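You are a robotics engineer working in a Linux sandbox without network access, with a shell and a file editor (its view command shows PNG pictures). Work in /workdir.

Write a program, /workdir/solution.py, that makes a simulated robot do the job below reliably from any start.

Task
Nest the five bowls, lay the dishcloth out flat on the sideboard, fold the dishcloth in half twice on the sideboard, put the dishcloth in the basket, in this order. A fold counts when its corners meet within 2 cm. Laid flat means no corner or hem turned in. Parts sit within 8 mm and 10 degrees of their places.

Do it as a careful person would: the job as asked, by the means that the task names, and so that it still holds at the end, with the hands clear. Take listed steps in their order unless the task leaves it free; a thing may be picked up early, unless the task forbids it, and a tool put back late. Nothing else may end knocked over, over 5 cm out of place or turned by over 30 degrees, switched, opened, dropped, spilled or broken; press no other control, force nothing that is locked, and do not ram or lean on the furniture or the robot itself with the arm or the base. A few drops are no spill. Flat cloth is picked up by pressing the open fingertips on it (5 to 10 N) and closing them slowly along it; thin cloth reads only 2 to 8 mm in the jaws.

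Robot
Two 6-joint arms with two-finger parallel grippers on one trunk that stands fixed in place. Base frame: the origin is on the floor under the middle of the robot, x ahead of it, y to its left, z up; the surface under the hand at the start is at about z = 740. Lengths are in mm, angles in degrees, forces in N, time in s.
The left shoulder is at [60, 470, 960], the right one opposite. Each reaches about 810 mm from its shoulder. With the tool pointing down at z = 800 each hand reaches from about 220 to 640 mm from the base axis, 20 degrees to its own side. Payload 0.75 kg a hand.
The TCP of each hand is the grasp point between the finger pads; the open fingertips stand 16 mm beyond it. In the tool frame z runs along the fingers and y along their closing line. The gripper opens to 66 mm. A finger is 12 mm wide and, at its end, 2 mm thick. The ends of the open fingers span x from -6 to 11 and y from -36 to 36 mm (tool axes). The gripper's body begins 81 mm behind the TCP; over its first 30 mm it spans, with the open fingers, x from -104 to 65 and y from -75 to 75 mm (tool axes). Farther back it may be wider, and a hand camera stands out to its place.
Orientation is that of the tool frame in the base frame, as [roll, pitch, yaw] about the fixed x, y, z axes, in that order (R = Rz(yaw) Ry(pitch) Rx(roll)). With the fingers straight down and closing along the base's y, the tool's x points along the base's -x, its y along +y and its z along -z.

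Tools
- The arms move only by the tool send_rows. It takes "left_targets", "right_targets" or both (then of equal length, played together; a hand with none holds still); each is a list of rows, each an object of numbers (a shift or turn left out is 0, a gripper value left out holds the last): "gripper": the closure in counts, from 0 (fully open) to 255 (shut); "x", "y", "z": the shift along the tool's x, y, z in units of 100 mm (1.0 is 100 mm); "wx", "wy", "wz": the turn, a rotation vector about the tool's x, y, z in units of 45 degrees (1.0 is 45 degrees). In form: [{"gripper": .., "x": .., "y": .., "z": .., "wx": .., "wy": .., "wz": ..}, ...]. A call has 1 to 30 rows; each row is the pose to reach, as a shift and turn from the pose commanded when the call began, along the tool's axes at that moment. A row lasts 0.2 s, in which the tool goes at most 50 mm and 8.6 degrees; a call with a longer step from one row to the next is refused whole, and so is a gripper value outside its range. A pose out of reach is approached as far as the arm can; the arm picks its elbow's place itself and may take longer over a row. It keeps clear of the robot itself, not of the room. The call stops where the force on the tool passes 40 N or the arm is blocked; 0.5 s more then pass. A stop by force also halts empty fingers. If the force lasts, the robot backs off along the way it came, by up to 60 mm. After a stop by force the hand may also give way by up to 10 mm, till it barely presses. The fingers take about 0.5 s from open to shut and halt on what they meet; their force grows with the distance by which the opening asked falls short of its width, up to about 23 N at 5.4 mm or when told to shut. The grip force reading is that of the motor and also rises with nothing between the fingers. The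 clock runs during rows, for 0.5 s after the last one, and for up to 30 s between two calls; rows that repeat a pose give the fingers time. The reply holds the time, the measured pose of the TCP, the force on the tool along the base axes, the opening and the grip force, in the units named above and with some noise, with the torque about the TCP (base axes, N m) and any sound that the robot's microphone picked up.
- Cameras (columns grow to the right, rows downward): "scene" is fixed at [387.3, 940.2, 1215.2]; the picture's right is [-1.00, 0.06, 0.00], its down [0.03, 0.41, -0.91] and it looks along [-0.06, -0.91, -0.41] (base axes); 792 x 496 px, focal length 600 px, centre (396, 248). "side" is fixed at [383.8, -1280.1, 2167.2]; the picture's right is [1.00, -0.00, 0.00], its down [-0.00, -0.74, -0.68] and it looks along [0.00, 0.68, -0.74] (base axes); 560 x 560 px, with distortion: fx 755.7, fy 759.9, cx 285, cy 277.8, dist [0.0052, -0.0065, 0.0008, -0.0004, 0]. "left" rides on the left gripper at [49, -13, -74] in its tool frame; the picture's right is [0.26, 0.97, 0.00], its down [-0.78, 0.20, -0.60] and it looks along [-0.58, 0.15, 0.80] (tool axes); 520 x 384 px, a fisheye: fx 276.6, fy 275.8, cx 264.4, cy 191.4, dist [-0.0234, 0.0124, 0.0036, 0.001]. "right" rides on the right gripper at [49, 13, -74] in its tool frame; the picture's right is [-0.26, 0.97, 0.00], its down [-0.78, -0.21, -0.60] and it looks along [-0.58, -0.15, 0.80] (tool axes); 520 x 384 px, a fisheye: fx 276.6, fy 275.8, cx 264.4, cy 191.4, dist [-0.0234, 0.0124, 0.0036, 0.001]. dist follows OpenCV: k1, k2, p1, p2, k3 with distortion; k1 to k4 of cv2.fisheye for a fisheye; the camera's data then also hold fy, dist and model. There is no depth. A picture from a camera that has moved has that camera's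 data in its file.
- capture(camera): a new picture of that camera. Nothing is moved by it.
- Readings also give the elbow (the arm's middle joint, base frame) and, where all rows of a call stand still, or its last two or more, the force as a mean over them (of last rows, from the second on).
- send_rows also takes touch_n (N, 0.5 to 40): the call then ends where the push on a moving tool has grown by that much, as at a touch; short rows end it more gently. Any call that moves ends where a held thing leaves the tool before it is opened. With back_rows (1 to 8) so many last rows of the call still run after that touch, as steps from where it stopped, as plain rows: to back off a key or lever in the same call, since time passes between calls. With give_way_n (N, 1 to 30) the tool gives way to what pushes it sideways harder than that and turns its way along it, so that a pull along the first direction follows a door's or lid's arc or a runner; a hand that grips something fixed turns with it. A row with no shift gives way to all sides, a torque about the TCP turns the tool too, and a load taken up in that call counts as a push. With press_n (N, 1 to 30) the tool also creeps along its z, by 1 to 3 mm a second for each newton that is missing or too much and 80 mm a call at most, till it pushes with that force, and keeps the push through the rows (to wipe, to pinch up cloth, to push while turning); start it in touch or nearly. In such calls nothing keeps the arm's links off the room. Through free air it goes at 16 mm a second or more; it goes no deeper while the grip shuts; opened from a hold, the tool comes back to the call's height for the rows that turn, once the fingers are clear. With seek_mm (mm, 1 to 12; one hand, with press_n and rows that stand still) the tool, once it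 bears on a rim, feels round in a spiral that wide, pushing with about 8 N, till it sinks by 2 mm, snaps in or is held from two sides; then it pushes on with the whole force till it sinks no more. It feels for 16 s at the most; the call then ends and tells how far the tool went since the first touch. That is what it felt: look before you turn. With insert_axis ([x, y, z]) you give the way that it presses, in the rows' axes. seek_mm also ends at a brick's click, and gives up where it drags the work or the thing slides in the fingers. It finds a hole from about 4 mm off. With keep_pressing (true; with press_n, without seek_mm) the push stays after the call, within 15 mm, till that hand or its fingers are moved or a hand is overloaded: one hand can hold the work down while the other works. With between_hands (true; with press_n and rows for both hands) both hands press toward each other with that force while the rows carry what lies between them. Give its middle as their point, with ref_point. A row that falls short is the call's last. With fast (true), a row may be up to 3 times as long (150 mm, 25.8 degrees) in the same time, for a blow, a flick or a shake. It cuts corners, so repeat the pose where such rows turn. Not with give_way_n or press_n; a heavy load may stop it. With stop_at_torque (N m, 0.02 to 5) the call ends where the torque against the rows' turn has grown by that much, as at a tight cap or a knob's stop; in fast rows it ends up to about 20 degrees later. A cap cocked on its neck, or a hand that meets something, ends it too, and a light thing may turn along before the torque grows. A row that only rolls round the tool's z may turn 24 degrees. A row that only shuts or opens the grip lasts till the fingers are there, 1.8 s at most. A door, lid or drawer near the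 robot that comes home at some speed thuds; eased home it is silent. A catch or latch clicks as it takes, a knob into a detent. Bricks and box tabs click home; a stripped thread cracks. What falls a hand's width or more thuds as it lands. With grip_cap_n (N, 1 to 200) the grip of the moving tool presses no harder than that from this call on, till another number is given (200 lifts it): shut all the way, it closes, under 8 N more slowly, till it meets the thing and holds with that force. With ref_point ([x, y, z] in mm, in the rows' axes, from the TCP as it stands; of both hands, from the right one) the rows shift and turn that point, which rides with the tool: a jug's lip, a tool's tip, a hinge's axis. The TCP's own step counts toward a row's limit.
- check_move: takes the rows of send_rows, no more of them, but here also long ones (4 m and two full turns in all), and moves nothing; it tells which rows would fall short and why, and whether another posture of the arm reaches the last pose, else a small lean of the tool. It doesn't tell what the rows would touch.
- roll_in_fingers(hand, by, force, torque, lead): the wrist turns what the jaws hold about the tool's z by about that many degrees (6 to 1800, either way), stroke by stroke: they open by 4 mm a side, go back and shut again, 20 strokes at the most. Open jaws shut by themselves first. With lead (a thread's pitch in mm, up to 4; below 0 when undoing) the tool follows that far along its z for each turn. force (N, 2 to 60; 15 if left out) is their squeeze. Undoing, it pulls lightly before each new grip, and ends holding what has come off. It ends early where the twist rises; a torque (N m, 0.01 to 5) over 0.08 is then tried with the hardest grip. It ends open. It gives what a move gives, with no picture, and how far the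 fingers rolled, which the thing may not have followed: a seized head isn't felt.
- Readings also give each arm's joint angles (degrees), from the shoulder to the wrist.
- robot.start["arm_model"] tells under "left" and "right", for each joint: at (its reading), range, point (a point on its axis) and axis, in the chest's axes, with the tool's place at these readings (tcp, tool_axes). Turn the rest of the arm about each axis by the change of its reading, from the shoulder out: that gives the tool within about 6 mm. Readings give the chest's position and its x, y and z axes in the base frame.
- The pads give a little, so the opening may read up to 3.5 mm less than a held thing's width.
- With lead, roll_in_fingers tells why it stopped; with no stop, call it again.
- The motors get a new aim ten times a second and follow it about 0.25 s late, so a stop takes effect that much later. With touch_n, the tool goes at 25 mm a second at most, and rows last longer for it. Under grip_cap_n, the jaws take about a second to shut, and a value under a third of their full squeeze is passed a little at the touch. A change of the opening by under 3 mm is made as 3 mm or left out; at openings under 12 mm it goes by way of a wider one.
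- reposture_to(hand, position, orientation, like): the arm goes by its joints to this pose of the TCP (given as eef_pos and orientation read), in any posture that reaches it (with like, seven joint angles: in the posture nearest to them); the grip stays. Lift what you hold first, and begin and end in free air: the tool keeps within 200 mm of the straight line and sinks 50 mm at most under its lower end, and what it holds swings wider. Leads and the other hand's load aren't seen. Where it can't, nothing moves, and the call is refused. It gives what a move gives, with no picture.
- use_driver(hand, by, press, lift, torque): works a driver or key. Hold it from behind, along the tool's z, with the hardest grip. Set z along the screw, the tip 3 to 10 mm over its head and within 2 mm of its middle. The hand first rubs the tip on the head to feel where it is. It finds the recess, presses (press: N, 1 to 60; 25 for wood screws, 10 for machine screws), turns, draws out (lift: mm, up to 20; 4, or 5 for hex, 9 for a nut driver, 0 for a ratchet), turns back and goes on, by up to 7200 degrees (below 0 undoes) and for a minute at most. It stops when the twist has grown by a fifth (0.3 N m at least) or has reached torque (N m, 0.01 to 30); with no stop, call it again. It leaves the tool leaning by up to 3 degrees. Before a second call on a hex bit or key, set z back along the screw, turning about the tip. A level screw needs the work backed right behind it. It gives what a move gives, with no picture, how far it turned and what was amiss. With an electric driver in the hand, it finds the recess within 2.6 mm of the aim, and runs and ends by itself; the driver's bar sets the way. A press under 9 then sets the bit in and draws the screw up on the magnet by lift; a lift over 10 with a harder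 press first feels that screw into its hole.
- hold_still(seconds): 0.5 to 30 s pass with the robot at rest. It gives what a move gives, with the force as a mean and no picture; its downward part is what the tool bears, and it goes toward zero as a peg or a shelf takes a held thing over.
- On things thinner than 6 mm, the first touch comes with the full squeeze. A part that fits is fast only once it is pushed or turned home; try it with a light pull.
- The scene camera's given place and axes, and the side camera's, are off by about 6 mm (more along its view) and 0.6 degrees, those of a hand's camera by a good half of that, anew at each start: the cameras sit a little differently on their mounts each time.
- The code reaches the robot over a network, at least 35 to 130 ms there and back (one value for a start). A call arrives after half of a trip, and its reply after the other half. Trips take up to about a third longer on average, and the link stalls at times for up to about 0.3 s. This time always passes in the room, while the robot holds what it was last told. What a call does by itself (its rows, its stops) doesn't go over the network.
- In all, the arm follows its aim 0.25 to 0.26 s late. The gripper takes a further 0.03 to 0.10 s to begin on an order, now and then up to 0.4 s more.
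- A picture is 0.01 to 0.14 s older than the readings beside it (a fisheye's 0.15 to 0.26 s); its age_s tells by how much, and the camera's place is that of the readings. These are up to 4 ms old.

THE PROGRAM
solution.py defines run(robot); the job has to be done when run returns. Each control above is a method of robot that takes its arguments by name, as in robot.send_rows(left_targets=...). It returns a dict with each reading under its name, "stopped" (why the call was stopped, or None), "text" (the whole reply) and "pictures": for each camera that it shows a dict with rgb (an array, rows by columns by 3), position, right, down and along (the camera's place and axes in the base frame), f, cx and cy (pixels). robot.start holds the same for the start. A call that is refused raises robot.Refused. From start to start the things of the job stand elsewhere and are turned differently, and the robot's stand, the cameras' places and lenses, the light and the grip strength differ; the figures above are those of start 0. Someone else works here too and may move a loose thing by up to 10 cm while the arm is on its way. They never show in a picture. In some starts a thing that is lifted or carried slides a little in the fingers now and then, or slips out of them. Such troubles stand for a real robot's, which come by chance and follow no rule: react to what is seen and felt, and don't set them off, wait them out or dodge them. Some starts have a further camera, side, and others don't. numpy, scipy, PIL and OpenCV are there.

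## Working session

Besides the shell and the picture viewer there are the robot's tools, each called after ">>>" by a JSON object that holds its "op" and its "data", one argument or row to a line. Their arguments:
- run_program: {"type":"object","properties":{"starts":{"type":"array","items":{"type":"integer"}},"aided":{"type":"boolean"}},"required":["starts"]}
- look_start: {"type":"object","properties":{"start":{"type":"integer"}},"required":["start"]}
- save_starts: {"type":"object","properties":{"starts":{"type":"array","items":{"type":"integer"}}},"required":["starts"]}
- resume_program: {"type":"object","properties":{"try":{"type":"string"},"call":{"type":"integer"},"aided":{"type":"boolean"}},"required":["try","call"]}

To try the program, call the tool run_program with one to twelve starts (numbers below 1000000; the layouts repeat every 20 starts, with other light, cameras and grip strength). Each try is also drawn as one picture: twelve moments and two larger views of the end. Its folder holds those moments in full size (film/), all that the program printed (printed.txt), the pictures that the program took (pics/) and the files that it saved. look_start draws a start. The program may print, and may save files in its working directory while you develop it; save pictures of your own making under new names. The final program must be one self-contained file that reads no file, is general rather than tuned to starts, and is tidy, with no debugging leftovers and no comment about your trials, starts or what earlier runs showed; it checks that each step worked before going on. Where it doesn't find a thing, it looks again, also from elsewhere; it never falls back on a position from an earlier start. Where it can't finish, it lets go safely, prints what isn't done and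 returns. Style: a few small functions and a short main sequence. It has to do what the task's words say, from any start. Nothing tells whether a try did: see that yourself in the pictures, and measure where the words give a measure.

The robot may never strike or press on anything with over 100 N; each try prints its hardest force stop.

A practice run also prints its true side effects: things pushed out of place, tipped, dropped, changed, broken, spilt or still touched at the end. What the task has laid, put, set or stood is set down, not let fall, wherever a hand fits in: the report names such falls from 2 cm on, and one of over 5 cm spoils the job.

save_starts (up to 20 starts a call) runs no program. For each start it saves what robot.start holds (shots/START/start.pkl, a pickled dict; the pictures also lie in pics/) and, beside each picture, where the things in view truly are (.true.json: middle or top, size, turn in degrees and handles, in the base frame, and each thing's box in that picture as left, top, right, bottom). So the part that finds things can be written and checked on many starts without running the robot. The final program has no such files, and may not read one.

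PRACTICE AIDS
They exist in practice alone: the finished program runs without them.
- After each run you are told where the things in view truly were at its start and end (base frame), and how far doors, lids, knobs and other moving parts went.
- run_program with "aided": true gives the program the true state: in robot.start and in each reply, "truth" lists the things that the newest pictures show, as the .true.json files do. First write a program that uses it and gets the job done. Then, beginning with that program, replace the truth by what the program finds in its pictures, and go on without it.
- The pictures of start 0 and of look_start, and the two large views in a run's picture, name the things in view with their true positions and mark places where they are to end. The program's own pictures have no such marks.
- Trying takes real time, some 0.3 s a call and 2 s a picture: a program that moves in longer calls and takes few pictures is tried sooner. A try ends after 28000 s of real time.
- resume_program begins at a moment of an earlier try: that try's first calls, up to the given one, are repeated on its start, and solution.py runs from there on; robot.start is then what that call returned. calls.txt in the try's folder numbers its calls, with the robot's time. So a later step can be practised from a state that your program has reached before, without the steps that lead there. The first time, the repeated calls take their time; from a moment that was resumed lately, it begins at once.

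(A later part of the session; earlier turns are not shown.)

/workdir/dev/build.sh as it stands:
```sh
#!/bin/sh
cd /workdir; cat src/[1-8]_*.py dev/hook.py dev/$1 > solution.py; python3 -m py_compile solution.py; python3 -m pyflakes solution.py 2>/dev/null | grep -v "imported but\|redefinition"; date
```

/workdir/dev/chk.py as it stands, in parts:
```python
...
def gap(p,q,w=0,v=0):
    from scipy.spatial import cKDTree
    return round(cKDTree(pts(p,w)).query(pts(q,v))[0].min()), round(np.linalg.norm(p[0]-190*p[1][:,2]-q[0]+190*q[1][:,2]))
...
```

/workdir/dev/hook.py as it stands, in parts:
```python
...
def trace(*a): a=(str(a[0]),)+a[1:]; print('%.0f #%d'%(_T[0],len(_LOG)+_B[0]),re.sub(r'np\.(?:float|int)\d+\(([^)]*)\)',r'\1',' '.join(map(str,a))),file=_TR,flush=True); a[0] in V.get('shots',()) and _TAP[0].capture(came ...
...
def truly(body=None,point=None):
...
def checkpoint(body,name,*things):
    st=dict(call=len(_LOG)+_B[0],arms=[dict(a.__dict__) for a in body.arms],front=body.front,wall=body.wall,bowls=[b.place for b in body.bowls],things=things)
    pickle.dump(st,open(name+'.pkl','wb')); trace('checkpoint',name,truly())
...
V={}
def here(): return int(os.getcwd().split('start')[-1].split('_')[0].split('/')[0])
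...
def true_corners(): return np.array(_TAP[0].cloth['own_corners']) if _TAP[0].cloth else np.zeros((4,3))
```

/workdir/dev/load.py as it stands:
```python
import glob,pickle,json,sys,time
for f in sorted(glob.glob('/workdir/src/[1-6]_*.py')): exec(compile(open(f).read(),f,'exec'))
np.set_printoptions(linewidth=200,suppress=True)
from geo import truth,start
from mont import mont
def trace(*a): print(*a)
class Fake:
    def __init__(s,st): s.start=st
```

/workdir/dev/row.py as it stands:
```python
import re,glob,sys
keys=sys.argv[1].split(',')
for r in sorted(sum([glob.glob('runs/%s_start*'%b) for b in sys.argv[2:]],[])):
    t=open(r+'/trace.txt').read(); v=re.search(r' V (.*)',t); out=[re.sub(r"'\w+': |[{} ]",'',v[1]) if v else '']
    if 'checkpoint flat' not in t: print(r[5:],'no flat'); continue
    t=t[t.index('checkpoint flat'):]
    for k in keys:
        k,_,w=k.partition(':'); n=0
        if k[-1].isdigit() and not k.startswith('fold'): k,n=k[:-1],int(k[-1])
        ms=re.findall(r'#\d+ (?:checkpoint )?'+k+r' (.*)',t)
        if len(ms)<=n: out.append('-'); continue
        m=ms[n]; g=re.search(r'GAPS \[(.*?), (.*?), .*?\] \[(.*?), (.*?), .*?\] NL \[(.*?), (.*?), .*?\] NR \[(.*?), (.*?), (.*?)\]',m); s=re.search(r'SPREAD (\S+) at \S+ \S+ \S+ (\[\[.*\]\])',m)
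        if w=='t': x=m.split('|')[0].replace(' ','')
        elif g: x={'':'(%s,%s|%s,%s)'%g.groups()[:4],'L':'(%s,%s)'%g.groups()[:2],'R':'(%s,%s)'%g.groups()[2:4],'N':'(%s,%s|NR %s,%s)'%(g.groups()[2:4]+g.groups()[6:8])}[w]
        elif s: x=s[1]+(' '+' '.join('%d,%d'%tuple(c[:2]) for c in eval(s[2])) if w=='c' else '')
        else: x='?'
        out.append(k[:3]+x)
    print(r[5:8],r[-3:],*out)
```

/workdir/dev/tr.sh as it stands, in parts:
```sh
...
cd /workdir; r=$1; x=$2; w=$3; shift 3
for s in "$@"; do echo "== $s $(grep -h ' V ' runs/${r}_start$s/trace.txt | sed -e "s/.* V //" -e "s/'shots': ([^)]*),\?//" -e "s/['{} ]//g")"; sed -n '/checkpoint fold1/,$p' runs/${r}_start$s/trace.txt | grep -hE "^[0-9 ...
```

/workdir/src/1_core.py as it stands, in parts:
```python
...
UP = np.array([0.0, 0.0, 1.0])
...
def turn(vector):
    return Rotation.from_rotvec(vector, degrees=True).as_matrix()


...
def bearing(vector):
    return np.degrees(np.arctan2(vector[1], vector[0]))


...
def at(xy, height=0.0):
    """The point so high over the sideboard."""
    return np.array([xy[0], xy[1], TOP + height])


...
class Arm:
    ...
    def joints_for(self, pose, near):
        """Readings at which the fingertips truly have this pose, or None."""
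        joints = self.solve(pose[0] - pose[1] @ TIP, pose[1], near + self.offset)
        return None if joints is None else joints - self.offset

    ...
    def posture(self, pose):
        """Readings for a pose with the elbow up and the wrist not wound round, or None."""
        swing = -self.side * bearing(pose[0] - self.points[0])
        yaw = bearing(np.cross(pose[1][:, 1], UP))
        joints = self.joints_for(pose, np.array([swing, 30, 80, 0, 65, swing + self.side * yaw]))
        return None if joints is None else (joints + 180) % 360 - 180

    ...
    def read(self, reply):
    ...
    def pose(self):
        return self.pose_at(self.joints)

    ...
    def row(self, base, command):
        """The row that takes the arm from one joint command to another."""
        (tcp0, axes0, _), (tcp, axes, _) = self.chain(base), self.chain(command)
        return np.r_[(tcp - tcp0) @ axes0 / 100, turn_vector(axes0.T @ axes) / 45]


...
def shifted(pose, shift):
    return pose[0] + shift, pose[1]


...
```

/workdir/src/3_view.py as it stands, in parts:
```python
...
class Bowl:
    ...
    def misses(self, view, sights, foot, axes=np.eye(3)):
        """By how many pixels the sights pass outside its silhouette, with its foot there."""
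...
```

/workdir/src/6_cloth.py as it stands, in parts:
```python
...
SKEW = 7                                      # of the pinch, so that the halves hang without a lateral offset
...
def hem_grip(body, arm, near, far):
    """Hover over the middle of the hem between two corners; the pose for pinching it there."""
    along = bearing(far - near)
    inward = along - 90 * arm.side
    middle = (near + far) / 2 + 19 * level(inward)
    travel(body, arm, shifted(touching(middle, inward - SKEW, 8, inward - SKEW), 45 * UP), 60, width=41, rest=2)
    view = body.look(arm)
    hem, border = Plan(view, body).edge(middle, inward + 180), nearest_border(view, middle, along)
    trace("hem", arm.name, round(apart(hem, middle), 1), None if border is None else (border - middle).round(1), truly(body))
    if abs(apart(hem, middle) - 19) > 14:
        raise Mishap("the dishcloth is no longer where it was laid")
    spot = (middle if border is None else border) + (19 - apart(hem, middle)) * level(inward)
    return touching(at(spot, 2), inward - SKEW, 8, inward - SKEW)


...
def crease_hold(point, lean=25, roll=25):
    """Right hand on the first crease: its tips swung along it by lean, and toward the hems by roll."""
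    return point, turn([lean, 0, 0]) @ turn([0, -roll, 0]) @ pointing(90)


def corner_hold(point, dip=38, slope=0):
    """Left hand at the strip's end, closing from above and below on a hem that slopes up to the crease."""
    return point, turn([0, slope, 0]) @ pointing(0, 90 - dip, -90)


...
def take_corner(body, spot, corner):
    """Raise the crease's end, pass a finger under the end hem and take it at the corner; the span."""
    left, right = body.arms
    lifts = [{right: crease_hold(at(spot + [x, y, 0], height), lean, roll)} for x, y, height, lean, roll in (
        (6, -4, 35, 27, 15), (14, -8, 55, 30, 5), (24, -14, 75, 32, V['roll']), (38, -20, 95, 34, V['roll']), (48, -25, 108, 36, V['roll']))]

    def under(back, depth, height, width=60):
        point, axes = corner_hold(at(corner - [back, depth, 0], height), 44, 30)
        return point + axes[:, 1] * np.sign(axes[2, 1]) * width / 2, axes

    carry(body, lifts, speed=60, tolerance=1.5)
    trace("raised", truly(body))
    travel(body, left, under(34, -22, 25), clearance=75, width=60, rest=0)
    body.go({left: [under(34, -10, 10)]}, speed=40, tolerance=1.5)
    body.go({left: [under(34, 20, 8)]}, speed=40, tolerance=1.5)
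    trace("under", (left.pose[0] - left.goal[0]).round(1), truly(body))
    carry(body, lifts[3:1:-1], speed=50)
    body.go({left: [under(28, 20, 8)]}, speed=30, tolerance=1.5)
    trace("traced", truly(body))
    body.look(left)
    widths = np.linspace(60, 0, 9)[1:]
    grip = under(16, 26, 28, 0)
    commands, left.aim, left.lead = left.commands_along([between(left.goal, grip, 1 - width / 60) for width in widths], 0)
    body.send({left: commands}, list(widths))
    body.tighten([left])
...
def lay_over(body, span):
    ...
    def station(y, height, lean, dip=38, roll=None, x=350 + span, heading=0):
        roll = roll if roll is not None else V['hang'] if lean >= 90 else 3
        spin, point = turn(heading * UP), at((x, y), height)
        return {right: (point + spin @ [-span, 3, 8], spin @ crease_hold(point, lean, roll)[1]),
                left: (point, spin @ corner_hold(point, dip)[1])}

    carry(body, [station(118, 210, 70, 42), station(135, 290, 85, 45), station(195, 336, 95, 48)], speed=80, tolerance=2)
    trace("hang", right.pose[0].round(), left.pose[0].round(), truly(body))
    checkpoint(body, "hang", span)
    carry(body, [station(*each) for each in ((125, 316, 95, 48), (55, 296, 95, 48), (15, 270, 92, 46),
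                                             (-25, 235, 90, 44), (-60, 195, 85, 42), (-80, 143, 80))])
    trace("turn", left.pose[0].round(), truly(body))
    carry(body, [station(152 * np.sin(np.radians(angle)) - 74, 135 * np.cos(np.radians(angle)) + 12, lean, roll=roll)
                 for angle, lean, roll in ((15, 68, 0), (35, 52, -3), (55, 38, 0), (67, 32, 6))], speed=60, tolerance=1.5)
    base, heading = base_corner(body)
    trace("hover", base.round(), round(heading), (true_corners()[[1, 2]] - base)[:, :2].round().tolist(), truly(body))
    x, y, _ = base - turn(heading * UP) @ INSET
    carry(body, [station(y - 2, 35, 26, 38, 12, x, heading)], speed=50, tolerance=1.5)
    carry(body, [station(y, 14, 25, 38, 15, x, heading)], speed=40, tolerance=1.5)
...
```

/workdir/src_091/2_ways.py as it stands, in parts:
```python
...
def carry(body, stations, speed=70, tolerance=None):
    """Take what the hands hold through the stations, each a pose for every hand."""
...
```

```bash
cd /workdir
python3 dev/row.py fold1:L,scooped:L,raised:L,under:L,traced:L,in:L,spread:L,hang1:L,in:t 095 094 | grep -v " - - -"; cd dev; cat > t19.py <<'E'
from chk import *
span=101
def st(dz=8,ds=0,lean=95,roll=3,dip=48,slope=0,yaw=0,dy=3):
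    point=at((350+span,175),350); p,a=corner_hold(point,dip,slope)
    return crease_hold(point+[-span-ds,dy,dz],lean,roll),(p,turn(yaw*UP)@a)
base=st()
for k in (dict(),dict(dz=-15),dict(dz=30),dict(lean=80),dict(lean=112),dict(roll=-20),dict(roll=-40),dict(roll=13),dict(dip=30),dict(dip=70),dict(slope=20),dict(slope=-20),dict(yaw=20),dict(yaw=-20)):
    s=st(**k); j=[a.joints_for(p,a.posture(b) if a is L else np.array([59,41,65,128,33,-133.])) for a,p,b in zip((R,L),s,base)]
    print(k,*[None if x is None else x.round() for x in j],gap(*s))
E
python3 t19.py
```

```text
094 122 0,-3 fol(1,-2) sco(-3,-2) rai(1,-5) und(0,-4) tra(0,-4) in(0,-6) spr(-1,-6) han(-2,-7) in2.7[-2.-0.4-2.7][[18.6,30.0],[17.6,26.9]]
095 120 0,9 fol(0,0) sco(-7,1) rai(-1,-3) und(-3,-2) tra(-3,-3) in(-3,-3) spr(-5,-3) han(-6,-4) in2.5[-2.80.2-4.7][[17.5,23.9],[12.4,23.7]]
095 121 1,9 fol(0,-1) sco(-4,-1) rai(1,-3) und(0,-1) tra(-1,-2) in(-1,-2) spr(-2,-3) han(-2,-4) in2.7[-1.-1.-3.7][[13.1,25.2],[11.7,24.1]]
095 123 1,7 fol(-1,-4) sco(-6,-2) rai(-1,-5) und(-1,-5) tra(-2,-4) in(-2,-5) spr(-3,-5) han(-3,-5) in2.5[0.1-0.3-3.4][[13.6,29.0],[11.9,24.7]]
095 124 0,9 fol(2,-3) sco(-4,0) rai(-2,-3) und(-2,-3) tra(-3,-3) in(-3,-5) spr(-5,-4) han(-5,-5) in2.5[-2.0.6-3.5][[15.8,25.9],[11.1,23.6]]
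095 125 1,9 fol(0,0) sco(-6,0) rai(-1,-3) und(-2,-1) tra(-2,-3) in(-1,-3) spr(-3,-2) han(-3,-3) in2.5[-2.7-1.5-5.3][[4.2,26.1],[2.3,24.8]]
095 126 0,7 fol(0,-2) sco(-5,-2) rai(1,-5) und(0,-5) tra(-3,-4) in(-2,-5) spr(-3,-5) han(-4,-6) in2.7[-1.50.2-4.3][[11.3,27.3],[9.1,23.7]]
095 127 1,7 fol(0,-3) sco(-7,-2) rai(-2,-5) und(-1,-4) tra(-3,-4) in(-2,-5) spr(-3,-5) han(-4,-5) in2.7[0.1-1.-3.][[11.5,23.0],[8.7,19.9]]
095 128 0,9 fol(4,-1) sco(4,-2) rai(4,-4) und(3,-4) tra(1,-3) in(3,-2) spr(2,-3) han(1,-3) in2.5[-2.7-0.7-5.2][[13.6,26.0],[15.7,26.3]]
095 129 1,9 fol(-1,-3) sco(-8,-3) rai(-2,-5) und(-2,-3) tra(-2,-5) in(-3,-4) spr(-6,-4) han(-6,-4) in2.6[-2.6-0.9-4.9][[18.4,27.3],[14.3,25.1]]
095 130 0,7 fol(7,-4) sco(-1,-3) rai(4,-7) und(16,15) tra(3,-1) in(-1,-2) spr(-1,-3) han(0,-4) in2.4[-0.-1.60.6][[-9.5,18.8],[-11.9,18.9]]
095 131 1,7 fol(0,-2) sco(-1,-2) rai(5,-4) und(14,11) tra(9,6) in(1,13) spr(-10,15) han(-10,11) in3.2[-0.7-0.2-4.3][[18.9,6.8],[9.8,28.5]]
095 134 0,7 fol(0,-2) sco(-8,-1) rai(-4,-3) und(-4,-2) tra(-5,-4) in(-5,-4) spr(-7,-3) han(-7,-3) in2.6[0.3-0.9-5.][[14.7,29.3],[8.3,27.0]]
{} [  57.   37.   69.  124.   36. -130.] [20. 12. 76. 42. 77. 19.] (72, 364)
{'dz': -15} [  57.   38.   71.  128.   38. -134.] [20. 12. 76. 42. 77. 19.] (85, 374)
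{'dz': 30} [  57.   36.   67.  120.   34. -125.] [20. 12. 76. 42. 77. 19.] (58, 356)
{'lean': 80} [ 57.  35.  61.  82.  29. -90.] [20. 12. 76. 42. 77. 19.] (71, 345)
{'lean': 112} [  58.   44.   69.  147.   53. -149.] [20. 12. 76. 42. 77. 19.] (73, 380)
{'roll': -20} [  50.   53.   38.   98.   59. -101.] [20. 12. 76. 42. 77. 19.] (46, 339)
{'roll': -40} None [20. 12. 76. 42. 77. 19.] (10, 307)
{'roll': 13} [  61.   34.   74.  146.   28. -149.] [20. 12. 76. 42. 77. 19.] (72, 372)
{'dip': 30} [  57.   37.   69.  124.   36. -130.] [14. 10. 88. 64. 72.  1.] (74, 382)
{'dip': 70} [  57.   37.   69.  124.   36. -130.] [28. 21. 55. 20. 93. 34.] (68, 332)
{'slope': 20} [  57.   37.   69.  124.   36. -130.] [18. 24. 61. 49. 95. 32.] (84, 379)
{'slope': -20} [  57.   37.   69.  124.   36. -130.] [23.  2. 91. 40. 57.  6.] (45, 349)
{'yaw': 20} [  57.   37.   69.  124.   36. -130.] [24.  4. 87. 36. 60. 37.] (49, 347)
{'yaw': -20} [  57.   37.   69.  124.   36. -130.] [19. 24. 59. 45. 95.  6.] (85, 374)
```

```bash
cd /workdir; python3 - <<'E'
s=open('src/6_cloth.py').read()
s=s.replace("""    along = bearing(far - near)
    inward""","""    SKEW = V['skew'] if arm is body.left else 7
    along = bearing(far - near)
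    inward""")
s=s.replace("(48, -25, 108, 36, V['roll']))]","(48, -25, 108, 36, V['roll']), (54, -32, 128, 38, V['roll']))[:V['lifts']]]")
s=s.replace("carry(body, lifts[3:1:-1], speed=50)","carry(body, lifts[-2:1:-1], speed=50)")
s=s.replace("""    checkpoint(body, "hang", span)
""","""    checkpoint(body, "hang", span)
    sweep(body, span)
""")
open('src/6_cloth.py','w').write(s)
E
cat > dev/n22.py <<'E'
def vary(robot):
    k=here()
    V.update(high=k//6%2,hang=3,roll=-3,force=8,steps=(33,25,16,8),skew=(7,-3,-13)[k%3],lifts=5+k//3%2,shots=(),deep=20,low=4,lean=45,open=40,back=30)
    trace('V',dict(high=V['high'],skew=V['skew'],lifts=V['lifts']))
def sweep(body,span):
    left,right=body.arms
    def st(dz=8,ds=0,lean=95,roll=3,dip=48,slope=0,yaw=0,dy=3):
        point=at((350+span,175),352); p,a=corner_hold(point,dip,slope)
        ds+=np.sqrt(span**2+64-dz**2)-span
        return {right:crease_hold(point+[-span-ds,dy,dz],lean,roll),left:(p,turn(yaw*UP)@a)}
    for k in (dict(),dict(dz=-15),dict(),dict(dz=28),dict(),dict(ds=-10),dict(),dict(ds=4),dict(),dict(lean=80),dict(lean=112),dict(),dict(roll=-18),dict(roll=13),dict(),dict(dip=30),dict(dip=70),dict(),dict(slope=20),dict(slope=-15),dict(),dict(yaw=15),dict(yaw=-20),dict()):
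        carry(body,[st(**k)],speed=40); body.robot.hold_still(seconds=1.0)
        T=true_corners(); trace('sw',str(k).replace(' ','').replace("'",''),(T[2]-T[1]).round().astype(int).tolist(),(T[3]-T[0]).round().astype(int).tolist(),(T[1]-left.pose[0]).round().astype(int).tolist())
    carry(body,[{a:shifted(p,[0,20,-16]) for a,p in st().items()}],speed=40)
    trace('hang',truly())
E
sh dev/build.sh n22.py
```

```text
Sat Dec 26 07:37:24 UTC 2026
```

>>> {"op": "run_program", "data": {
  "starts": [120,121,122,123,124,125,126,127,128,129,130,131],
  "aided": true
}}

```text
start 120: the program ran to its end; ended at 578 s after 416 calls; force stops 0; side effects: none; picture: runs/096_start120/film.png
truly, at the start (base frame, mm): blue prep bowl middle [337.0, 271.0, 765.0], turned -92.0 degrees; green prep bowl middle [542.0, 370.0, 763.0], turned -90.0 degrees; yellow prep bowl middle [436.0, 351.0, 761.0], turned -90.0 degrees; orange prep bowl middle [562.0, 136.0, 759.0], turned -85.0 degrees; red prep bowl middle [501.0, 243.0, 757.0], turned -108.0 degrees; dishcloth middle [417.0, -27.0, 753.0], its own corners [[337.0, 77.0, 741.0], [332.0, -116.0, 741.0], [520.0, -131.0, 751.0], [513.0, 61.0, 741.0]], 40% lying open; sideboard top [448.0, -30.0, 740.0], turned 90.0 degrees; cloth basket top [440.0, -355.0, 744.0], turned -90.0 degrees; basket middle [440.0, -355.0, 762.0], turned -90.0 degrees
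truly, at the end (base frame, mm): blue prep bowl middle [335.0, 316.0, 765.0], turned -88.0 degrees; green prep bowl middle [336.0, 316.0, 767.0], turned -67.0 degrees; yellow prep bowl middle [335.0, 320.0, 769.0], turned -86.0 degrees; orange prep bowl middle [332.0, 319.0, 771.0], turned -165.0 degrees; red prep bowl middle [333.0, 317.0, 773.0], turned -133.0 degrees; dishcloth middle [433.0, -362.0, 749.0], its own corners [[499.0, -270.0, 745.0], [475.0, -275.0, 746.0], [508.0, -287.0, 745.0], [497.0, -276.0, 750.0]], 28% lying open; sideboard top [448.0, -30.0, 740.0], turned 90.0 degrees; cloth basket top [440.0, -355.0, 744.0], turned -90.0 degrees; basket middle [440.0, -355.0, 762.0], turned -90.0 degrees

start 121: the program ran to its end; ended at 557 s after 391 calls; force stops 0; side effects: none; picture: runs/096_start121/film.png
truly, at the start (base frame, mm): blue prep bowl middle [338.0, 221.0, 765.0], turned -95.0 degrees; green prep bowl middle [567.0, 344.0, 763.0], turned -90.0 degrees; yellow prep bowl middle [382.0, 354.0, 761.0], turned -108.0 degrees; orange prep bowl middle [534.0, 141.0, 759.0], turned -122.0 degrees; red prep bowl middle [515.0, 241.0, 757.0], turned -86.0 degrees; dishcloth middle [417.0, -28.0, 753.0], its own corners [[337.0, 77.0, 741.0], [332.0, -116.0, 741.0], [520.0, -131.0, 751.0], [513.0, 60.0, 741.0]], 40% lying open; sideboard top [448.0, -30.0, 740.0], turned 90.0 degrees; cloth basket top [440.0, -355.0, 744.0], turned -90.0 degrees; basket middle [440.0, -355.0, 762.0], turned -90.0 degrees
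truly, at the end (base frame, mm): blue prep bowl middle [337.0, 322.0, 765.0], turned -94.0 degrees; green prep bowl middle [339.0, 322.0, 767.0], turned -58.0 degrees; yellow prep bowl middle [339.0, 326.0, 769.0], turned -102.0 degrees; orange prep bowl middle [338.0, 325.0, 771.0], turned 176.0 degrees; red prep bowl middle [337.0, 322.0, 773.0], turned -134.0 degrees; dishcloth middle [378.0, 30.0, 747.0], its own corners [[451.0, 119.0, 745.0], [399.0, 120.0, 741.0], [440.0, 103.0, 741.0], [447.0, 113.0, 756.0]], 30% lying open; sideboard top [448.0, -30.0, 740.0], turned 90.0 degrees; cloth basket top [440.0, -355.0, 744.0], turned -90.0 degrees; basket middle [440.0, -355.0, 762.0], turned -90.0 degrees
Not done: a fold did not come out even.

start 122: the program ran to its end; ended at 566 s after 392 calls; force stops 0; side effects: none; picture: runs/096_start122/film.png
truly, at the start (base frame, mm): blue prep bowl middle [339.0, 320.0, 765.0], turned -74.0 degrees; green prep bowl middle [574.0, 368.0, 763.0], turned -90.0 degrees; yellow prep bowl middle [465.0, 355.0, 761.0], turned -100.0 degrees; orange prep bowl middle [436.0, 149.0, 759.0], turned -88.0 degrees; red prep bowl middle [561.0, 210.0, 757.0], turned -98.0 degrees; dishcloth middle [417.0, -28.0, 753.0], its own corners [[337.0, 77.0, 741.0], [332.0, -116.0, 741.0], [520.0, -131.0, 751.0], [513.0, 60.0, 741.0]], 40% lying open; sideboard top [448.0, -30.0, 740.0], turned 90.0 degrees; cloth basket top [440.0, -355.0, 744.0], turned -90.0 degrees; basket middle [440.0, -355.0, 762.0], turned -90.0 degrees
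truly, at the end (base frame, mm): blue prep bowl middle [339.0, 321.0, 765.0], turned -74.0 degrees; green prep bowl middle [339.0, 320.0, 767.0], turned -163.0 degrees; yellow prep bowl middle [338.0, 321.0, 769.0], turned -102.0 degrees; orange prep bowl middle [340.0, 322.0, 771.0], turned -87.0 degrees; red prep bowl middle [340.0, 319.0, 773.0], turned 167.0 degrees; dishcloth middle [439.0, -366.0, 749.0], its own corners [[518.0, -288.0, 746.0], [498.0, -288.0, 747.0], [527.0, -298.0, 745.0], [517.0, -299.0, 749.0]], 28% lying open; sideboard top [448.0, -30.0, 740.0], turned 90.0 degrees; cloth basket top [440.0, -355.0, 744.0], turned -90.0 degrees; basket middle [440.0, -355.0, 762.0], turned -90.0 degrees

start 123: the program ran to its end; ended at 416 s after 294 calls; force stops 0; side effects: none; picture: runs/096_start123/film.png
truly, at the start (base frame, mm): blue prep bowl middle [333.0, 289.0, 765.0], turned -99.0 degrees; green prep bowl middle [557.0, 373.0, 763.0], turned -90.0 degrees; yellow prep bowl middle [449.0, 369.0, 761.0], turned -96.0 degrees; orange prep bowl middle [462.0, 164.0, 759.0], turned -93.0 degrees; red prep bowl middle [545.0, 149.0, 757.0], turned -103.0 degrees; dishcloth middle [417.0, -27.0, 753.0], its own corners [[337.0, 77.0, 741.0], [332.0, -116.0, 741.0], [520.0, -131.0, 751.0], [513.0, 61.0, 741.0]], 40% lying open; sideboard top [448.0, -30.0, 740.0], turned 90.0 degrees; cloth basket top [440.0, -355.0, 744.0], turned -90.0 degrees; basket middle [440.0, -355.0, 762.0], turned -90.0 degrees
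truly, at the end (base frame, mm): blue prep bowl middle [332.0, 319.0, 765.0], turned -97.0 degrees; green prep bowl middle [332.0, 322.0, 767.0], turned -56.0 degrees; yellow prep bowl middle [333.0, 326.0, 769.0], turned -93.0 degrees; orange prep bowl middle [332.0, 326.0, 771.0], turned -102.0 degrees; red prep bowl middle [331.0, 323.0, 773.0], turned -175.0 degrees; dishcloth middle [408.0, -41.0, 743.0], its own corners [[456.0, 146.0, 741.0], [477.0, -215.0, 741.0], [479.0, -214.0, 743.0], [450.0, 140.0, 743.0]], 51% lying open; sideboard top [448.0, -30.0, 740.0], turned 90.0 degrees; cloth basket top [440.0, -355.0, 744.0], turned -90.0 degrees; adobo leaflet middle [529.0, 188.0, 544.0], turned -90.0 degrees
Not done: the fingers did not catch the dishcloth.

start 124: the program ran to its end; ended at 409 s after 281 calls; force stops 0; side effects: none; picture: runs/096_start124/film.png
truly, at the start (base frame, mm): blue prep bowl middle [356.0, 196.0, 765.0], turned -73.0 degrees; green prep bowl middle [559.0, 363.0, 763.0], turned -86.0 degrees; yellow prep bowl middle [376.0, 356.0, 761.0], turned -77.0 degrees; orange prep bowl middle [485.0, 147.0, 759.0], turned -86.0 degrees; red prep bowl middle [547.0, 261.0, 757.0], turned -86.0 degrees; dishcloth middle [417.0, -27.0, 753.0], its own corners [[337.0, 77.0, 741.0], [332.0, -116.0, 741.0], [520.0, -131.0, 751.0], [513.0, 61.0, 741.0]], 40% lying open; sideboard top [448.0, -30.0, 740.0], turned 90.0 degrees; cloth basket top [440.0, -355.0, 744.0], turned -90.0 degrees
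truly, at the end (base frame, mm): blue prep bowl middle [358.0, 317.0, 765.0], turned -73.0 degrees; green prep bowl middle [359.0, 318.0, 767.0], turned -70.0 degrees; yellow prep bowl middle [358.0, 321.0, 769.0], turned -80.0 degrees; orange prep bowl middle [357.0, 317.0, 771.0], turned -98.0 degrees; red prep bowl middle [360.0, 320.0, 773.0], turned -70.0 degrees; dishcloth middle [401.0, -43.0, 744.0], its own corners [[444.0, 147.0, 741.0], [473.0, -213.0, 741.0], [473.0, -214.0, 743.0], [438.0, 138.0, 745.0]], 50% lying open; sideboard top [448.0, -30.0, 740.0], turned 90.0 degrees; cloth basket top [440.0, -355.0, 744.0], turned -90.0 degrees
Not done: the fingers did not catch the dishcloth.

start 125: the program ran to its end; ended at 404 s after 294 calls; force stops 0; side effects: none; picture: runs/096_start125/film.png
truly, at the start (base frame, mm): blue prep bowl middle [349.0, 220.0, 765.0], turned -79.0 degrees; green prep bowl middle [564.0, 354.0, 763.0], turned -88.0 degrees; yellow prep bowl middle [439.0, 371.0, 761.0], turned -97.0 degrees; orange prep bowl middle [465.0, 185.0, 759.0], turned -82.0 degrees; red prep bowl middle [554.0, 176.0, 757.0], turned -100.0 degrees; dishcloth middle [417.0, -27.0, 753.0], its own corners [[337.0, 77.0, 741.0], [332.0, -116.0, 741.0], [520.0, -131.0, 751.0], [513.0, 61.0, 741.0]], 40% lying open; sideboard top [448.0, -30.0, 740.0], turned 90.0 degrees; cloth basket top [440.0, -355.0, 744.0], turned -90.0 degrees; basket middle [440.0, -355.0, 762.0], turned -90.0 degrees
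truly, at the end (base frame, mm): blue prep bowl middle [349.0, 318.0, 765.0], turned -79.0 degrees; green prep bowl middle [351.0, 320.0, 767.0], turned -74.0 degrees; yellow prep bowl middle [353.0, 324.0, 769.0], turned -98.0 degrees; orange prep bowl middle [351.0, 322.0, 771.0], turned -86.0 degrees; red prep bowl middle [350.0, 320.0, 773.0], turned -154.0 degrees; dishcloth middle [401.0, -44.0, 743.0], its own corners [[445.0, 146.0, 741.0], [471.0, -213.0, 741.0], [471.0, -220.0, 742.0], [452.0, 130.0, 750.0]], 53% lying open; sideboard top [448.0, -30.0, 740.0], turned 90.0 degrees; cloth basket top [440.0, -355.0, 744.0], turned -90.0 degrees
Not done: the fingers did not catch the dishcloth.

start 126: the program ran to its end; ended at 587 s after 402 calls; force stops 0; side effects: none; picture: runs/096_start126/film.png
truly, at the start (base frame, mm): blue prep bowl middle [333.0, 319.0, 765.0], turned -86.0 degrees; green prep bowl middle [570.0, 343.0, 763.0], turned -83.0 degrees; yellow prep bowl middle [452.0, 373.0, 761.0], turned -89.0 degrees; orange prep bowl middle [452.0, 210.0, 759.0], turned -85.0 degrees; red prep bowl middle [587.0, 140.0, 757.0], turned -119.0 degrees; dishcloth middle [417.0, -27.0, 753.0], its own corners [[337.0, 77.0, 741.0], [332.0, -116.0, 741.0], [520.0, -131.0, 751.0], [513.0, 61.0, 741.0]], 40% lying open; sideboard top [448.0, -30.0, 740.0], turned 90.0 degrees; cloth basket top [440.0, -355.0, 744.0], turned -90.0 degrees
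truly, at the end (base frame, mm): blue prep bowl middle [332.0, 318.0, 765.0], turned -86.0 degrees; green prep bowl middle [332.0, 317.0, 767.0], turned -50.0 degrees; yellow prep bowl middle [333.0, 321.0, 769.0], turned -97.0 degrees; orange prep bowl middle [331.0, 323.0, 771.0], turned -83.0 degrees; red prep bowl middle [335.0, 324.0, 773.0], turned -169.0 degrees; dishcloth middle [438.0, -365.0, 749.0], its own corners [[517.0, -281.0, 745.0], [491.0, -283.0, 747.0], [507.0, -286.0, 745.0], [516.0, -291.0, 748.0]], 28% lying open; sideboard top [448.0, -30.0, 740.0], turned 90.0 degrees; cloth basket top [440.0, -355.0, 744.0], turned -90.0 degrees; basket middle [440.0, -355.0, 762.0], turned -90.0 degrees

start 127: the program ran to its end; ended at 528 s after 363 calls; force stops 0; side effects: none; picture: runs/096_start127/film.png
truly, at the start (base frame, mm): blue prep bowl middle [338.0, 272.0, 765.0], turned -76.0 degrees; green prep bowl middle [545.0, 360.0, 763.0], turned -85.0 degrees; yellow prep bowl middle [373.0, 383.0, 761.0], turned -89.0 degrees; orange prep bowl middle [482.0, 211.0, 759.0], turned -81.0 degrees; red prep bowl middle [570.0, 263.0, 757.0], turned -101.0 degrees; dishcloth middle [417.0, -28.0, 753.0], its own corners [[337.0, 77.0, 741.0], [332.0, -116.0, 741.0], [520.0, -131.0, 751.0], [513.0, 60.0, 741.0]], 40% lying open; sideboard top [448.0, -30.0, 740.0], turned 90.0 degrees; cloth basket top [440.0, -355.0, 744.0], turned -90.0 degrees; basket middle [440.0, -355.0, 762.0], turned -90.0 degrees
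truly, at the end (base frame, mm): blue prep bowl middle [340.0, 318.0, 765.0], turned -78.0 degrees; green prep bowl middle [342.0, 321.0, 767.0], turned -72.0 degrees; yellow prep bowl middle [340.0, 318.0, 769.0], turned -91.0 degrees; orange prep bowl middle [338.0, 314.0, 771.0], turned -84.0 degrees; red prep bowl middle [341.0, 318.0, 773.0], turned -47.0 degrees; dishcloth middle [384.0, 25.0, 746.0], its own corners [[461.0, 107.0, 741.0], [427.0, 110.0, 743.0], [459.0, 95.0, 741.0], [459.0, 103.0, 747.0]], 29% lying open; sideboard top [448.0, -30.0, 740.0], turned 90.0 degrees; cloth basket top [440.0, -355.0, 744.0], turned -90.0 degrees; basket middle [440.0, -355.0, 762.0], turned -90.0 degrees
Not done: a fold did not come out even.

start 128: the program ran to its end; ended at 628 s after 416 calls; force stops 0; side effects: none; picture: runs/096_start128/film.png
truly, at the start (base frame, mm): blue prep bowl middle [350.0, 206.0, 765.0], turned -69.0 degrees; green prep bowl middle [558.0, 355.0, 763.0], turned -92.0 degrees; yellow prep bowl middle [393.0, 367.0, 761.0], turned -106.0 degrees; orange prep bowl middle [503.0, 128.0, 759.0], turned -60.0 degrees; red prep bowl middle [480.0, 223.0, 757.0], turned -98.0 degrees; dishcloth middle [417.0, -28.0, 753.0], its own corners [[337.0, 77.0, 741.0], [332.0, -116.0, 741.0], [520.0, -131.0, 751.0], [513.0, 60.0, 741.0]], 40% lying open; sideboard top [448.0, -30.0, 740.0], turned 90.0 degrees; cloth basket top [440.0, -355.0, 744.0], turned -90.0 degrees; basket middle [440.0, -355.0, 762.0], turned -90.0 degrees
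truly, at the end (base frame, mm): blue prep bowl middle [352.0, 317.0, 765.0], turned -69.0 degrees; green prep bowl middle [352.0, 320.0, 767.0], turned -79.0 degrees; yellow prep bowl middle [353.0, 323.0, 769.0], turned -107.0 degrees; orange prep bowl middle [352.0, 325.0, 771.0], turned -99.0 degrees; red prep bowl middle [353.0, 323.0, 773.0], turned -91.0 degrees; dishcloth middle [427.0, -380.0, 751.0], its own corners [[471.0, -286.0, 746.0], [493.0, -297.0, 747.0], [505.0, -294.0, 745.0], [486.0, -303.0, 751.0]], 27% lying open; sideboard top [448.0, -30.0, 740.0], turned 90.0 degrees; cloth basket top [440.0, -355.0, 744.0], turned -90.0 degrees; basket middle [440.0, -355.0, 762.0], turned -90.0 degrees

start 129: the program ran to its end; ended at 413 s after 292 calls; force stops 0; side effects: none; picture: runs/096_start129/film.png
truly, at the start (base frame, mm): blue prep bowl middle [341.0, 278.0, 765.0], turned -96.0 degrees; green prep bowl middle [551.0, 367.0, 763.0], turned -95.0 degrees; yellow prep bowl middle [439.0, 359.0, 761.0], turned -89.0 degrees; orange prep bowl middle [472.0, 264.0, 759.0], turned -90.0 degrees; red prep bowl middle [559.0, 148.0, 757.0], turned -79.0 degrees; dishcloth middle [417.0, -28.0, 753.0], its own corners [[337.0, 77.0, 741.0], [332.0, -116.0, 741.0], [520.0, -131.0, 751.0], [513.0, 60.0, 741.0]], 40% lying open; sideboard top [448.0, -30.0, 740.0], turned 90.0 degrees; cloth basket top [440.0, -355.0, 744.0], turned -90.0 degrees; basket middle [440.0, -355.0, 762.0], turned -90.0 degrees
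truly, at the end (base frame, mm): blue prep bowl middle [340.0, 319.0, 765.0], turned -96.0 degrees; green prep bowl middle [341.0, 320.0, 767.0], turned -70.0 degrees; yellow prep bowl middle [342.0, 320.0, 769.0], turned -86.0 degrees; orange prep bowl middle [343.0, 324.0, 771.0], turned -89.0 degrees; red prep bowl middle [342.0, 320.0, 773.0], turned -169.0 degrees; dishcloth middle [413.0, -41.0, 744.0], its own corners [[443.0, 143.0, 743.0], [488.0, -211.0, 741.0], [494.0, -209.0, 741.0], [456.0, 138.0, 750.0]], 52% lying open; sideboard top [448.0, -30.0, 740.0], turned 90.0 degrees; cloth basket top [440.0, -355.0, 744.0], turned -90.0 degrees
Not done: the fingers did not catch the dishcloth.

start 130: the program ran to its end; ended at 558 s after 394 calls; force stops 0; side effects: none; picture: runs/096_start130/film.png
truly, at the start (base frame, mm): blue prep bowl middle [324.0, 262.0, 765.0], turned -92.0 degrees; green prep bowl middle [546.0, 371.0, 763.0], turned -88.0 degrees; yellow prep bowl middle [426.0, 379.0, 761.0], turned -89.0 degrees; orange prep bowl middle [589.0, 123.0, 759.0], turned -88.0 degrees; red prep bowl middle [532.0, 273.0, 757.0], turned -73.0 degrees; dishcloth middle [417.0, -28.0, 753.0], its own corners [[337.0, 77.0, 741.0], [332.0, -116.0, 741.0], [520.0, -131.0, 751.0], [513.0, 60.0, 741.0]], 40% lying open; sideboard top [448.0, -30.0, 740.0], turned 90.0 degrees; cloth basket top [440.0, -355.0, 744.0], turned -90.0 degrees; basket middle [440.0, -355.0, 762.0], turned -90.0 degrees
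truly, at the end (base frame, mm): blue prep bowl middle [323.0, 319.0, 765.0], turned -93.0 degrees; green prep bowl middle [321.0, 323.0, 767.0], turned -55.0 degrees; yellow prep bowl middle [318.0, 326.0, 769.0], turned -92.0 degrees; orange prep bowl middle [320.0, 324.0, 771.0], turned -146.0 degrees; red prep bowl middle [322.0, 326.0, 773.0], turned -68.0 degrees; dishcloth middle [345.0, 40.0, 748.0], its own corners [[429.0, 128.0, 744.0], [422.0, 129.0, 741.0], [357.0, 75.0, 741.0], [418.0, 68.0, 745.0]], 29% lying open; sideboard top [448.0, -30.0, 740.0], turned 90.0 degrees; cloth basket top [440.0, -355.0, 744.0], turned -90.0 degrees; basket middle [440.0, -355.0, 762.0], turned -90.0 degrees
Not done: a fold did not come out even.

start 131: the program ran to its end; ended at 421 s after 294 calls; force stops 0; side effects: none; picture: runs/096_start131/film.png
truly, at the start (base frame, mm): blue prep bowl middle [356.0, 245.0, 765.0], turned -89.0 degrees; green prep bowl middle [555.0, 349.0, 763.0], turned -82.0 degrees; yellow prep bowl middle [326.0, 363.0, 761.0], turned -91.0 degrees; orange prep bowl middle [484.0, 244.0, 759.0], turned -91.0 degrees; red prep bowl middle [562.0, 166.0, 757.0], turned -91.0 degrees; dishcloth middle [417.0, -27.0, 753.0], its own corners [[337.0, 77.0, 741.0], [332.0, -116.0, 741.0], [520.0, -131.0, 751.0], [513.0, 61.0, 741.0]], 40% lying open; sideboard top [448.0, -30.0, 740.0], turned 90.0 degrees; cloth basket top [440.0, -355.0, 744.0], turned -90.0 degrees; basket middle [440.0, -355.0, 762.0], turned -90.0 degrees
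truly, at the end (base frame, mm): blue prep bowl middle [356.0, 319.0, 765.0], turned -86.0 degrees; green prep bowl middle [357.0, 318.0, 767.0], turned -64.0 degrees; yellow prep bowl middle [358.0, 322.0, 769.0], turned -91.0 degrees; orange prep bowl middle [359.0, 321.0, 771.0], turned -84.0 degrees; red prep bowl middle [359.0, 319.0, 773.0], turned -157.0 degrees; dishcloth middle [408.0, -42.0, 745.0], its own corners [[419.0, 142.0, 741.0], [482.0, -210.0, 741.0], [483.0, -214.0, 742.0], [451.0, 134.0, 741.0]], 51% lying open; sideboard top [448.0, -30.0, 740.0], turned 90.0 degrees; cloth basket top [440.0, -355.0, 744.0], turned -90.0 degrees
Not done: the fingers did not catch the dishcloth.
```

```bash
cd /workdir; python3 dev/row.py fold1,scooped:L,raised:L,under:L,traced:L,in:L,hang1,hang2:R,turn:N,out 096; python3 - <<'E'
import re
S=(120,121,122,126,127,128,130); T={s:re.findall(r' sw (\S+) \[(.*?)\] \[(.*?)\] \[(.*?)\]',open('/workdir/runs/096_start%d/trace.txt'%s).read()) for s in S}
for i in range(24):
    print('%-12s'%T[120][i][0],*['%-14s'%(T[s][i][1].replace(' ','')) if len(T[s])>i else '' for s in S],T[120][i][3].replace(' ',''),T[120][i][2].replace(' ',''))
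E
```

```text
096 120 0,7,5 fol(0,-3|1,0) sco(-6,-2) rai(1,-6) und(-1,-4) tra(-1,-5) in(-1,-5) han(-3,-6|5,-21) han(5,-21) tur(27,-17|NR 446,109) out30.9
096 121 0,-3,5 fol(-3,-5|1,-3) sco(-7,-5) rai(-2,-8) und(-3,-6) tra(-5,-6) in(-5,-6) han(-6,-6|13,-21) han(13,-21) tur(38,-18|NR 411,114) out53.1
096 122 0,-13,5 fol(-3,-8|1,-6) sco(-4,-8) rai(4,-10) und(17,15) tra(3,-6) in(-5,-2) han(-7,-3|20,-21) han(20,-21) tur(31,-11|NR 440,115) out32.6
096 123 0,7,6 fol(1,-2|2,0) sco(-5,0) rai(10,-7) und(10,-6) tra(9,-9) in(1,-8) - - - -
096 124 0,-3,6 fol(-3,-6|0,0) sco(-6,-4) rai(12,-6) und(4,-10) tra(-9,-18) in(-3,-10) - - - -
096 125 0,-13,6 fol(2,-10|0,-7) sco(-1,-8) rai(10,-13) und(20,-14) tra(7,-26) in(8,-16) - - - -
096 126 1,7,5 fol(1,-3|4,3) sco(-7,-2) rai(0,-4) und(1,-5) tra(-1,-4) in(-1,-6) han(-3,-5|5,-15) han(5,-15) tur(18,-7|NR 447,114) out24.2
096 127 1,-3,5 fol(-1,-5|4,-2) sco(-6,-3) rai(0,-7) und(19,3) tra(-2,-7) in(-3,-4) han(-5,-4|14,-26) han(14,-26) tur(32,-13|NR 421,109) out35.4
096 128 1,-13,5 fol(9,-11|8,-9) sco(-3,-7) rai(5,-9) und(24,-58) tra(0,-6) in(1,-8) han(3,-8|13,-10) han(13,-10) tur(13,2|NR 482,116) out46.5
096 129 1,7,6 fol(0,-3|6,2) sco(-5,-3) rai(10,-6) und(12,-6) tra(19,-5) in(18,-6) - - - -
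096 130 1,-3,6 fol(-1,-3|9,0) sco(-12,-2) rai(-9,-13) und(-16,-58) tra(-11,-30) in(-11,-30) han? han? tur? out88.7
096 131 1,-13,6 fol(-1,-9|1,-5) sco(-4,-8) rai(9,-14) und(8,-14) tra(33,-8) in(34,-8) - - - -
{}           5,-25,1        12,-22,1       10,-13,0       1,-16,0        12,-22,1       11,-6,-4       -60,-2,-16     22,-10,-329 -3,-5,-2
{dz:-15}     -2,-14,-1      3,-11,-1       6,-16,-4       15,-8,2        1,-10,-3       14,1,-3        -85,15,-18     55,-2,-326 -3,-6,-1
{}           6,-26,1        11,-20,1       8,-13,-1       3,-16,1        12,-16,0       11,-6,-3       -67,-24,-16    21,-10,-330 -2,-6,-1
{dz:28}      8,-16,1        19,-23,0       24,-29,-2      11,-19,1       22,-20,1       22,-8,-4       -28,-25,-1     -25,-7,-329 -2,-5,-2
{}           6,-24,1        15,-24,1       19,-21,1       6,-20,1        15,-22,1       15,-6,-3       -57,-17,-11    3,-8,-331 -2,-5,-1
{ds:-10}     8,-27,2        18,-22,1       24,-21,1       8,-23,1        17,-22,1       14,-5,-4       -54,-14,-12    10,-9,-331 -2,-5,-2
{}           5,-26,1        13,-23,1       12,-9,-1       3,-17,0        12,-23,1       11,-7,-4       -67,-15,-16    22,-10,-330 -2,-5,-1
{ds:4}       4,-23,1        13,-22,0       12,-10,0       3,-16,0        10,-21,0       11,-7,-4       -67,-15,-15    19,-10,-330 -2,-6,-1
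{}           7,-23,1        15,-24,1       12,-10,-1      7,-20,1        14,-21,1       13,-6,-4       -64,-16,-15    4,-8,-330 -2,-6,-1
{lean:80}    8,-28,2        16,-23,1       12,-14,-1      9,-20,1        15,-17,2       9,-8,-4        -55,-24,-11    7,-12,-331 -3,-6,-1
{lean:112}   2,-19,1        16,-24,0       21,-13,-1      5,-18,1        14,-20,1       17,-6,-3       -65,2,-15      5,-5,-330 -3,-6,-2
{}           5,-25,1        13,-24,1       9,-12,0        3,-16,0        12,-22,1       10,-6,-4       -68,-24,-15    20,-10,-330 -3,-6,-1
{roll:-18}   7,-19,1        19,-21,1       27,-24,1       9,-21,1        17,-21,1       14,-5,-4       -55,-17,-13    7,-11,-330 -3,-5,-1
{roll:13}    5,-24,0        12,-20,0       10,-11,-1      5,-15,1        13,-17,1       9,-8,-4        -76,-23,-14    14,-10,-330 -3,-6,-1
{}           6,-22,0        18,-21,1       20,-23,0       10,-20,1       16,-21,0       13,-7,-4       -63,-25,-12    2,-7,-330 -3,-6,-1
{dip:30}     8,-23,1        16,-26,1       15,-9,-1       8,-16,0        14,-25,0       15,-5,-2       -69,-20,-15    2,-12,-329 -3,-5,1
{dip:70}     5,-23,0        13,-24,-1      16,-25,-2      9,-22,0        16,-22,0       13,-7,-5       -51,-37,-9     5,-7,-330 -2,-5,-4
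{}           7,-24,1        18,-25,1       20,-24,0       9,-21,1        17,-23,1       14,-7,-4       -61,-24,-11    1,-8,-330 -3,-6,-1
{slope:20}   7,-21,1        7,-21,-3       13,-10,-3      5,-17,-1       1,-19,-5       12,-10,-7      -58,-22,-11    5,-23,-326 -4,-6,0
{slope:-15}  10,-23,2       24,-26,4       15,-8,1        19,-21,5       26,-25,6       19,-6,0        -64,-30,-11    11,-10,-328 -4,-6,-2
{}           7,-25,1        18,-24,1       14,-8,0        10,-21,1       18,-23,1       13,-6,-4       -60,-25,-11    9,-10,-330 -3,-7,-1
{yaw:15}     8,-22,0        18,-24,0       15,-8,0        8,-16,0        14,-23,0       12,-6,-4       -70,-25,-14    6,-7,-331 0,-6,-2
{yaw:-20}    7,-26,1        18,-26,1       16,-8,0        8,-24,0        16,-24,1       14,-8,-3       -57,-27,-10    6,-13,-329 -5,-4,-2
{}           8,-23,1        17,-24,1       15,-8,1        9,-20,0        15,-23,1       12,-7,-4       -62,-24,-11    2,-9,-330 -2,-6,-2
```

```bash
cd /workdir
for s in 125 126 127 128 129 130 131 132 133 134 135; do sed -n '/checkpoint fold1/,$p' runs/089_start$s/trace.txt | grep -E "fold1|scooped|raised|corner| in |spread" | head -5 | sed -e 's/^[0-9]* #[0-9]* //' -e 's/ top [0-9]* open.*//' -e 's/, /,/g' -e 's/checkpoint //' -e 's/ NR .*//' -e 's/^\([a-z0-9]*\) .*| GAPS/\1/' -e 's/\] \[[-0-9,]*\] NL/]/' | tr '\n' ' '; echo; done; for s in 123 124 125 129 131; do grep -h raised runs/096_start$s/trace.txt | cut -c1-90; done;  grep -h raised runs/095_start*/trace.txt | cut -c1-90
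```

```text
fold1 [4,-5,1] [470,133,741] scooped [-4,-4,2] [468,133,741] in [1,-8,-7] [373,111,839] spread [-3,-9,-6] [469,81,976] scooped 4.2 [1.2 3.1 4.4] | SPREAD 27.6 at [423,113,743] [[-11,14,-2],[8,-6,-1],[7,-2,-2],[-5,-5,5]] 
fold1 [10,-7,1] [460,139,741] scooped [3,-5,2] [460,138,741] in [2,-14,-16] [369,130,845] spread [3,-17,-11] [471,88,976] scooped 2.1 [2.5 1.6 2.7] | SPREAD 32.3 at [419,114,744] [[-6,17,-2],[1,-1,0],[3,-14,-3],[2,-2,4]] 
fold1 [0,0,2] [466,132,741] scooped [-4,0,2] [464,133,741] in [3,-7,-3] [367,116,828] spread [0,-6,-2] [472,82,976] scooped 5.5 [2.  3.3 4.4] | SPREAD 40.2 at [428,117,743] [[-16,16,-2],[18,-4,0],[16,-7,-2],[-18,-4,4]] 
fold1 [0,1,2] [470,133,741] scooped [-5,1,2] [464,134,741] in [2,-10,-10] [369,119,844] spread [0,-12,-6] [471,85,978] scooped 1.8 [1.8 1.1 2.6] | SPREAD 22.4 at [413,114,745] [[-2,12,-2],[0,-2,-2],[2,-10,-4],[0,-2,9]] 
fold1 [1,2,2] [472,130,741] scooped [-6,1,2] [472,131,741] in [2,-5,-4] [379,111,830] spread [-2,-5,-3] [482,77,972] scooped 2.4 [1.  0.5 3.1] | SPREAD 33.5 at [413,127,744] [[-7,16,-3],[4,-4,-2],[8,-14,-3],[-5,3,7]] 
fold1 [5,3,2] [465,135,741] scooped [4,3,2] [465,135,741] in [5,-6,-10] [404,135,853] spread [-1,-10,-3] [471,89,982] scooped 3.8 [3.3 4.1 5.2] | SPREAD 21.9 at [470,122,744] [[-3,10,0],[-11,1,0],[10,0,-2],[3,-11,2]] 
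fold1 [1,0,2] [472,133,741] scooped [-6,2,2] [472,134,741] in [2,-12,-4] [373,118,830] spread [-5,-12,-8] [479,81,978] scooped 3.2 [-0.3  3.4  7. ] | SPREAD 48.5 at [400,140,742] [[-15,22,-2],[10,-8,0],[11,-18,-2],[-6,4,2]] 
fold1 [2,0,1] [474,134,741] scooped [-7,1,2] [476,134,741] in [1,-14,-7] [384,127,837] spread [-4,-13,-8] [481,85,978] scooped 3.0 [1.5 3.7 7.7] | SPREAD 26.0 at [435,117,742] [[-1,11,-2],[10,-1,-2],[-11,3,-2],[3,-14,4]] 
fold1 [0,1,2] [481,134,741] scooped [-7,1,2] [480,134,741] in [1,-5,-4] [386,114,834] spread [-2,-6,-3] [483,83,979] scooped 4.2 [4.3 1.  4. ] | SPREAD 23.6 at [447,109,743] [[-10,10,-2],[8,-1,-1],[9,-4,-2],[-7,-6,5]] 
fold1 [1,1,2] [483,132,741] scooped [2,1,2] [484,131,741] in [3,-1,-2] [405,125,827] spread [2,-3,0] [489,89,976] scooped 9.9 [3.7 2.9 5.4] | SPREAD 24.2 at [479,119,744] [[-10,10,-2],[9,-2,0],[9,-5,-2],[-9,-3,4]] 
fold1 [1,1,2] [474,133,741] scooped [-4,1,2] [477,131,741] in [2,-6,-3] [381,122,832] spread [0,-5,-2] [483,87,975] scooped 4.2 [1.1 2.5 3.4] | SPREAD 19.0 at [455,113,744] [[-5,11,0],[6,-1,0],[5,-5,-2],[-6,-4,4]] 
394 #278 raised | GAPS [10, -7, 2] [3, 0, 2] NL [412, 128, 745] NR [477, -219, 741] top 87
387 #266 raised | GAPS [12, -6, 12] [0, -1, 2] NL [425, 136, 750] NR [473, -219, 741] top 
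382 #277 raised | GAPS [10, -13, -1] [0, -7, 1] NL [415, 140, 753] NR [471, -213, 741] top
385 #270 raised | GAPS [10, -6, -1] [6, 2, 0] NL [413, 132, 752] NR [488, -215, 741] top 8
394 #273 raised | GAPS [9, -14, -2] [1, -5, 1] NL [416, 138, 757] NR [482, -214, 741] top 
375 #271 raised | GAPS [-1, -3, 5] [2, 2, 1] NL [459, 139, 747] NR [468, -222, 741] top 85
404 #287 raised | GAPS [1, -3, 3] [9, 3, 0] NL [450, 146, 747] NR [485, -214, 741] top 860
400 #281 raised | GAPS [-1, -5, 4] [5, 0, 2] NL [458, 145, 749] NR [493, -213, 741] top 85
409 #285 raised | GAPS [-2, -3, 5] [1, 3, 1] NL [464, 136, 746] NR [472, -225, 741] top 85
393 #284 raised | GAPS [-1, -3, 4] [6, 4, 1] NL [451, 144, 748] NR [471, -216, 741] top 85
385 #264 raised | GAPS [1, -5, 4] [3, 0, 2] NL [455, 140, 748] NR [467, -221, 741] top 860
389 #271 raised | GAPS [-2, -5, 6] [3, 2, 1] NL [454, 141, 749] NR [478, -219, 741] top 85
411 #277 raised | GAPS [4, -4, 5] [1, 0, 2] NL [453, 139, 748] NR [471, -221, 741] top 849
407 #286 raised | GAPS [-2, -5, 3] [5, 1, 1] NL [454, 143, 748] NR [489, -216, 741] top 85
401 #288 raised | GAPS [4, -7, 0] [1, -2, 2] NL [445, 141, 749] NR [475, -219, 741] top 85
406 #284 raised | GAPS [5, -4, 2] [0, -1, 2] NL [453, 143, 746] NR [493, -216, 741] top 85
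422 #284 raised | GAPS [-4, -3, 6] [1, 2, 1] NL [462, 143, 746] NR [476, -217, 741] top 85
```

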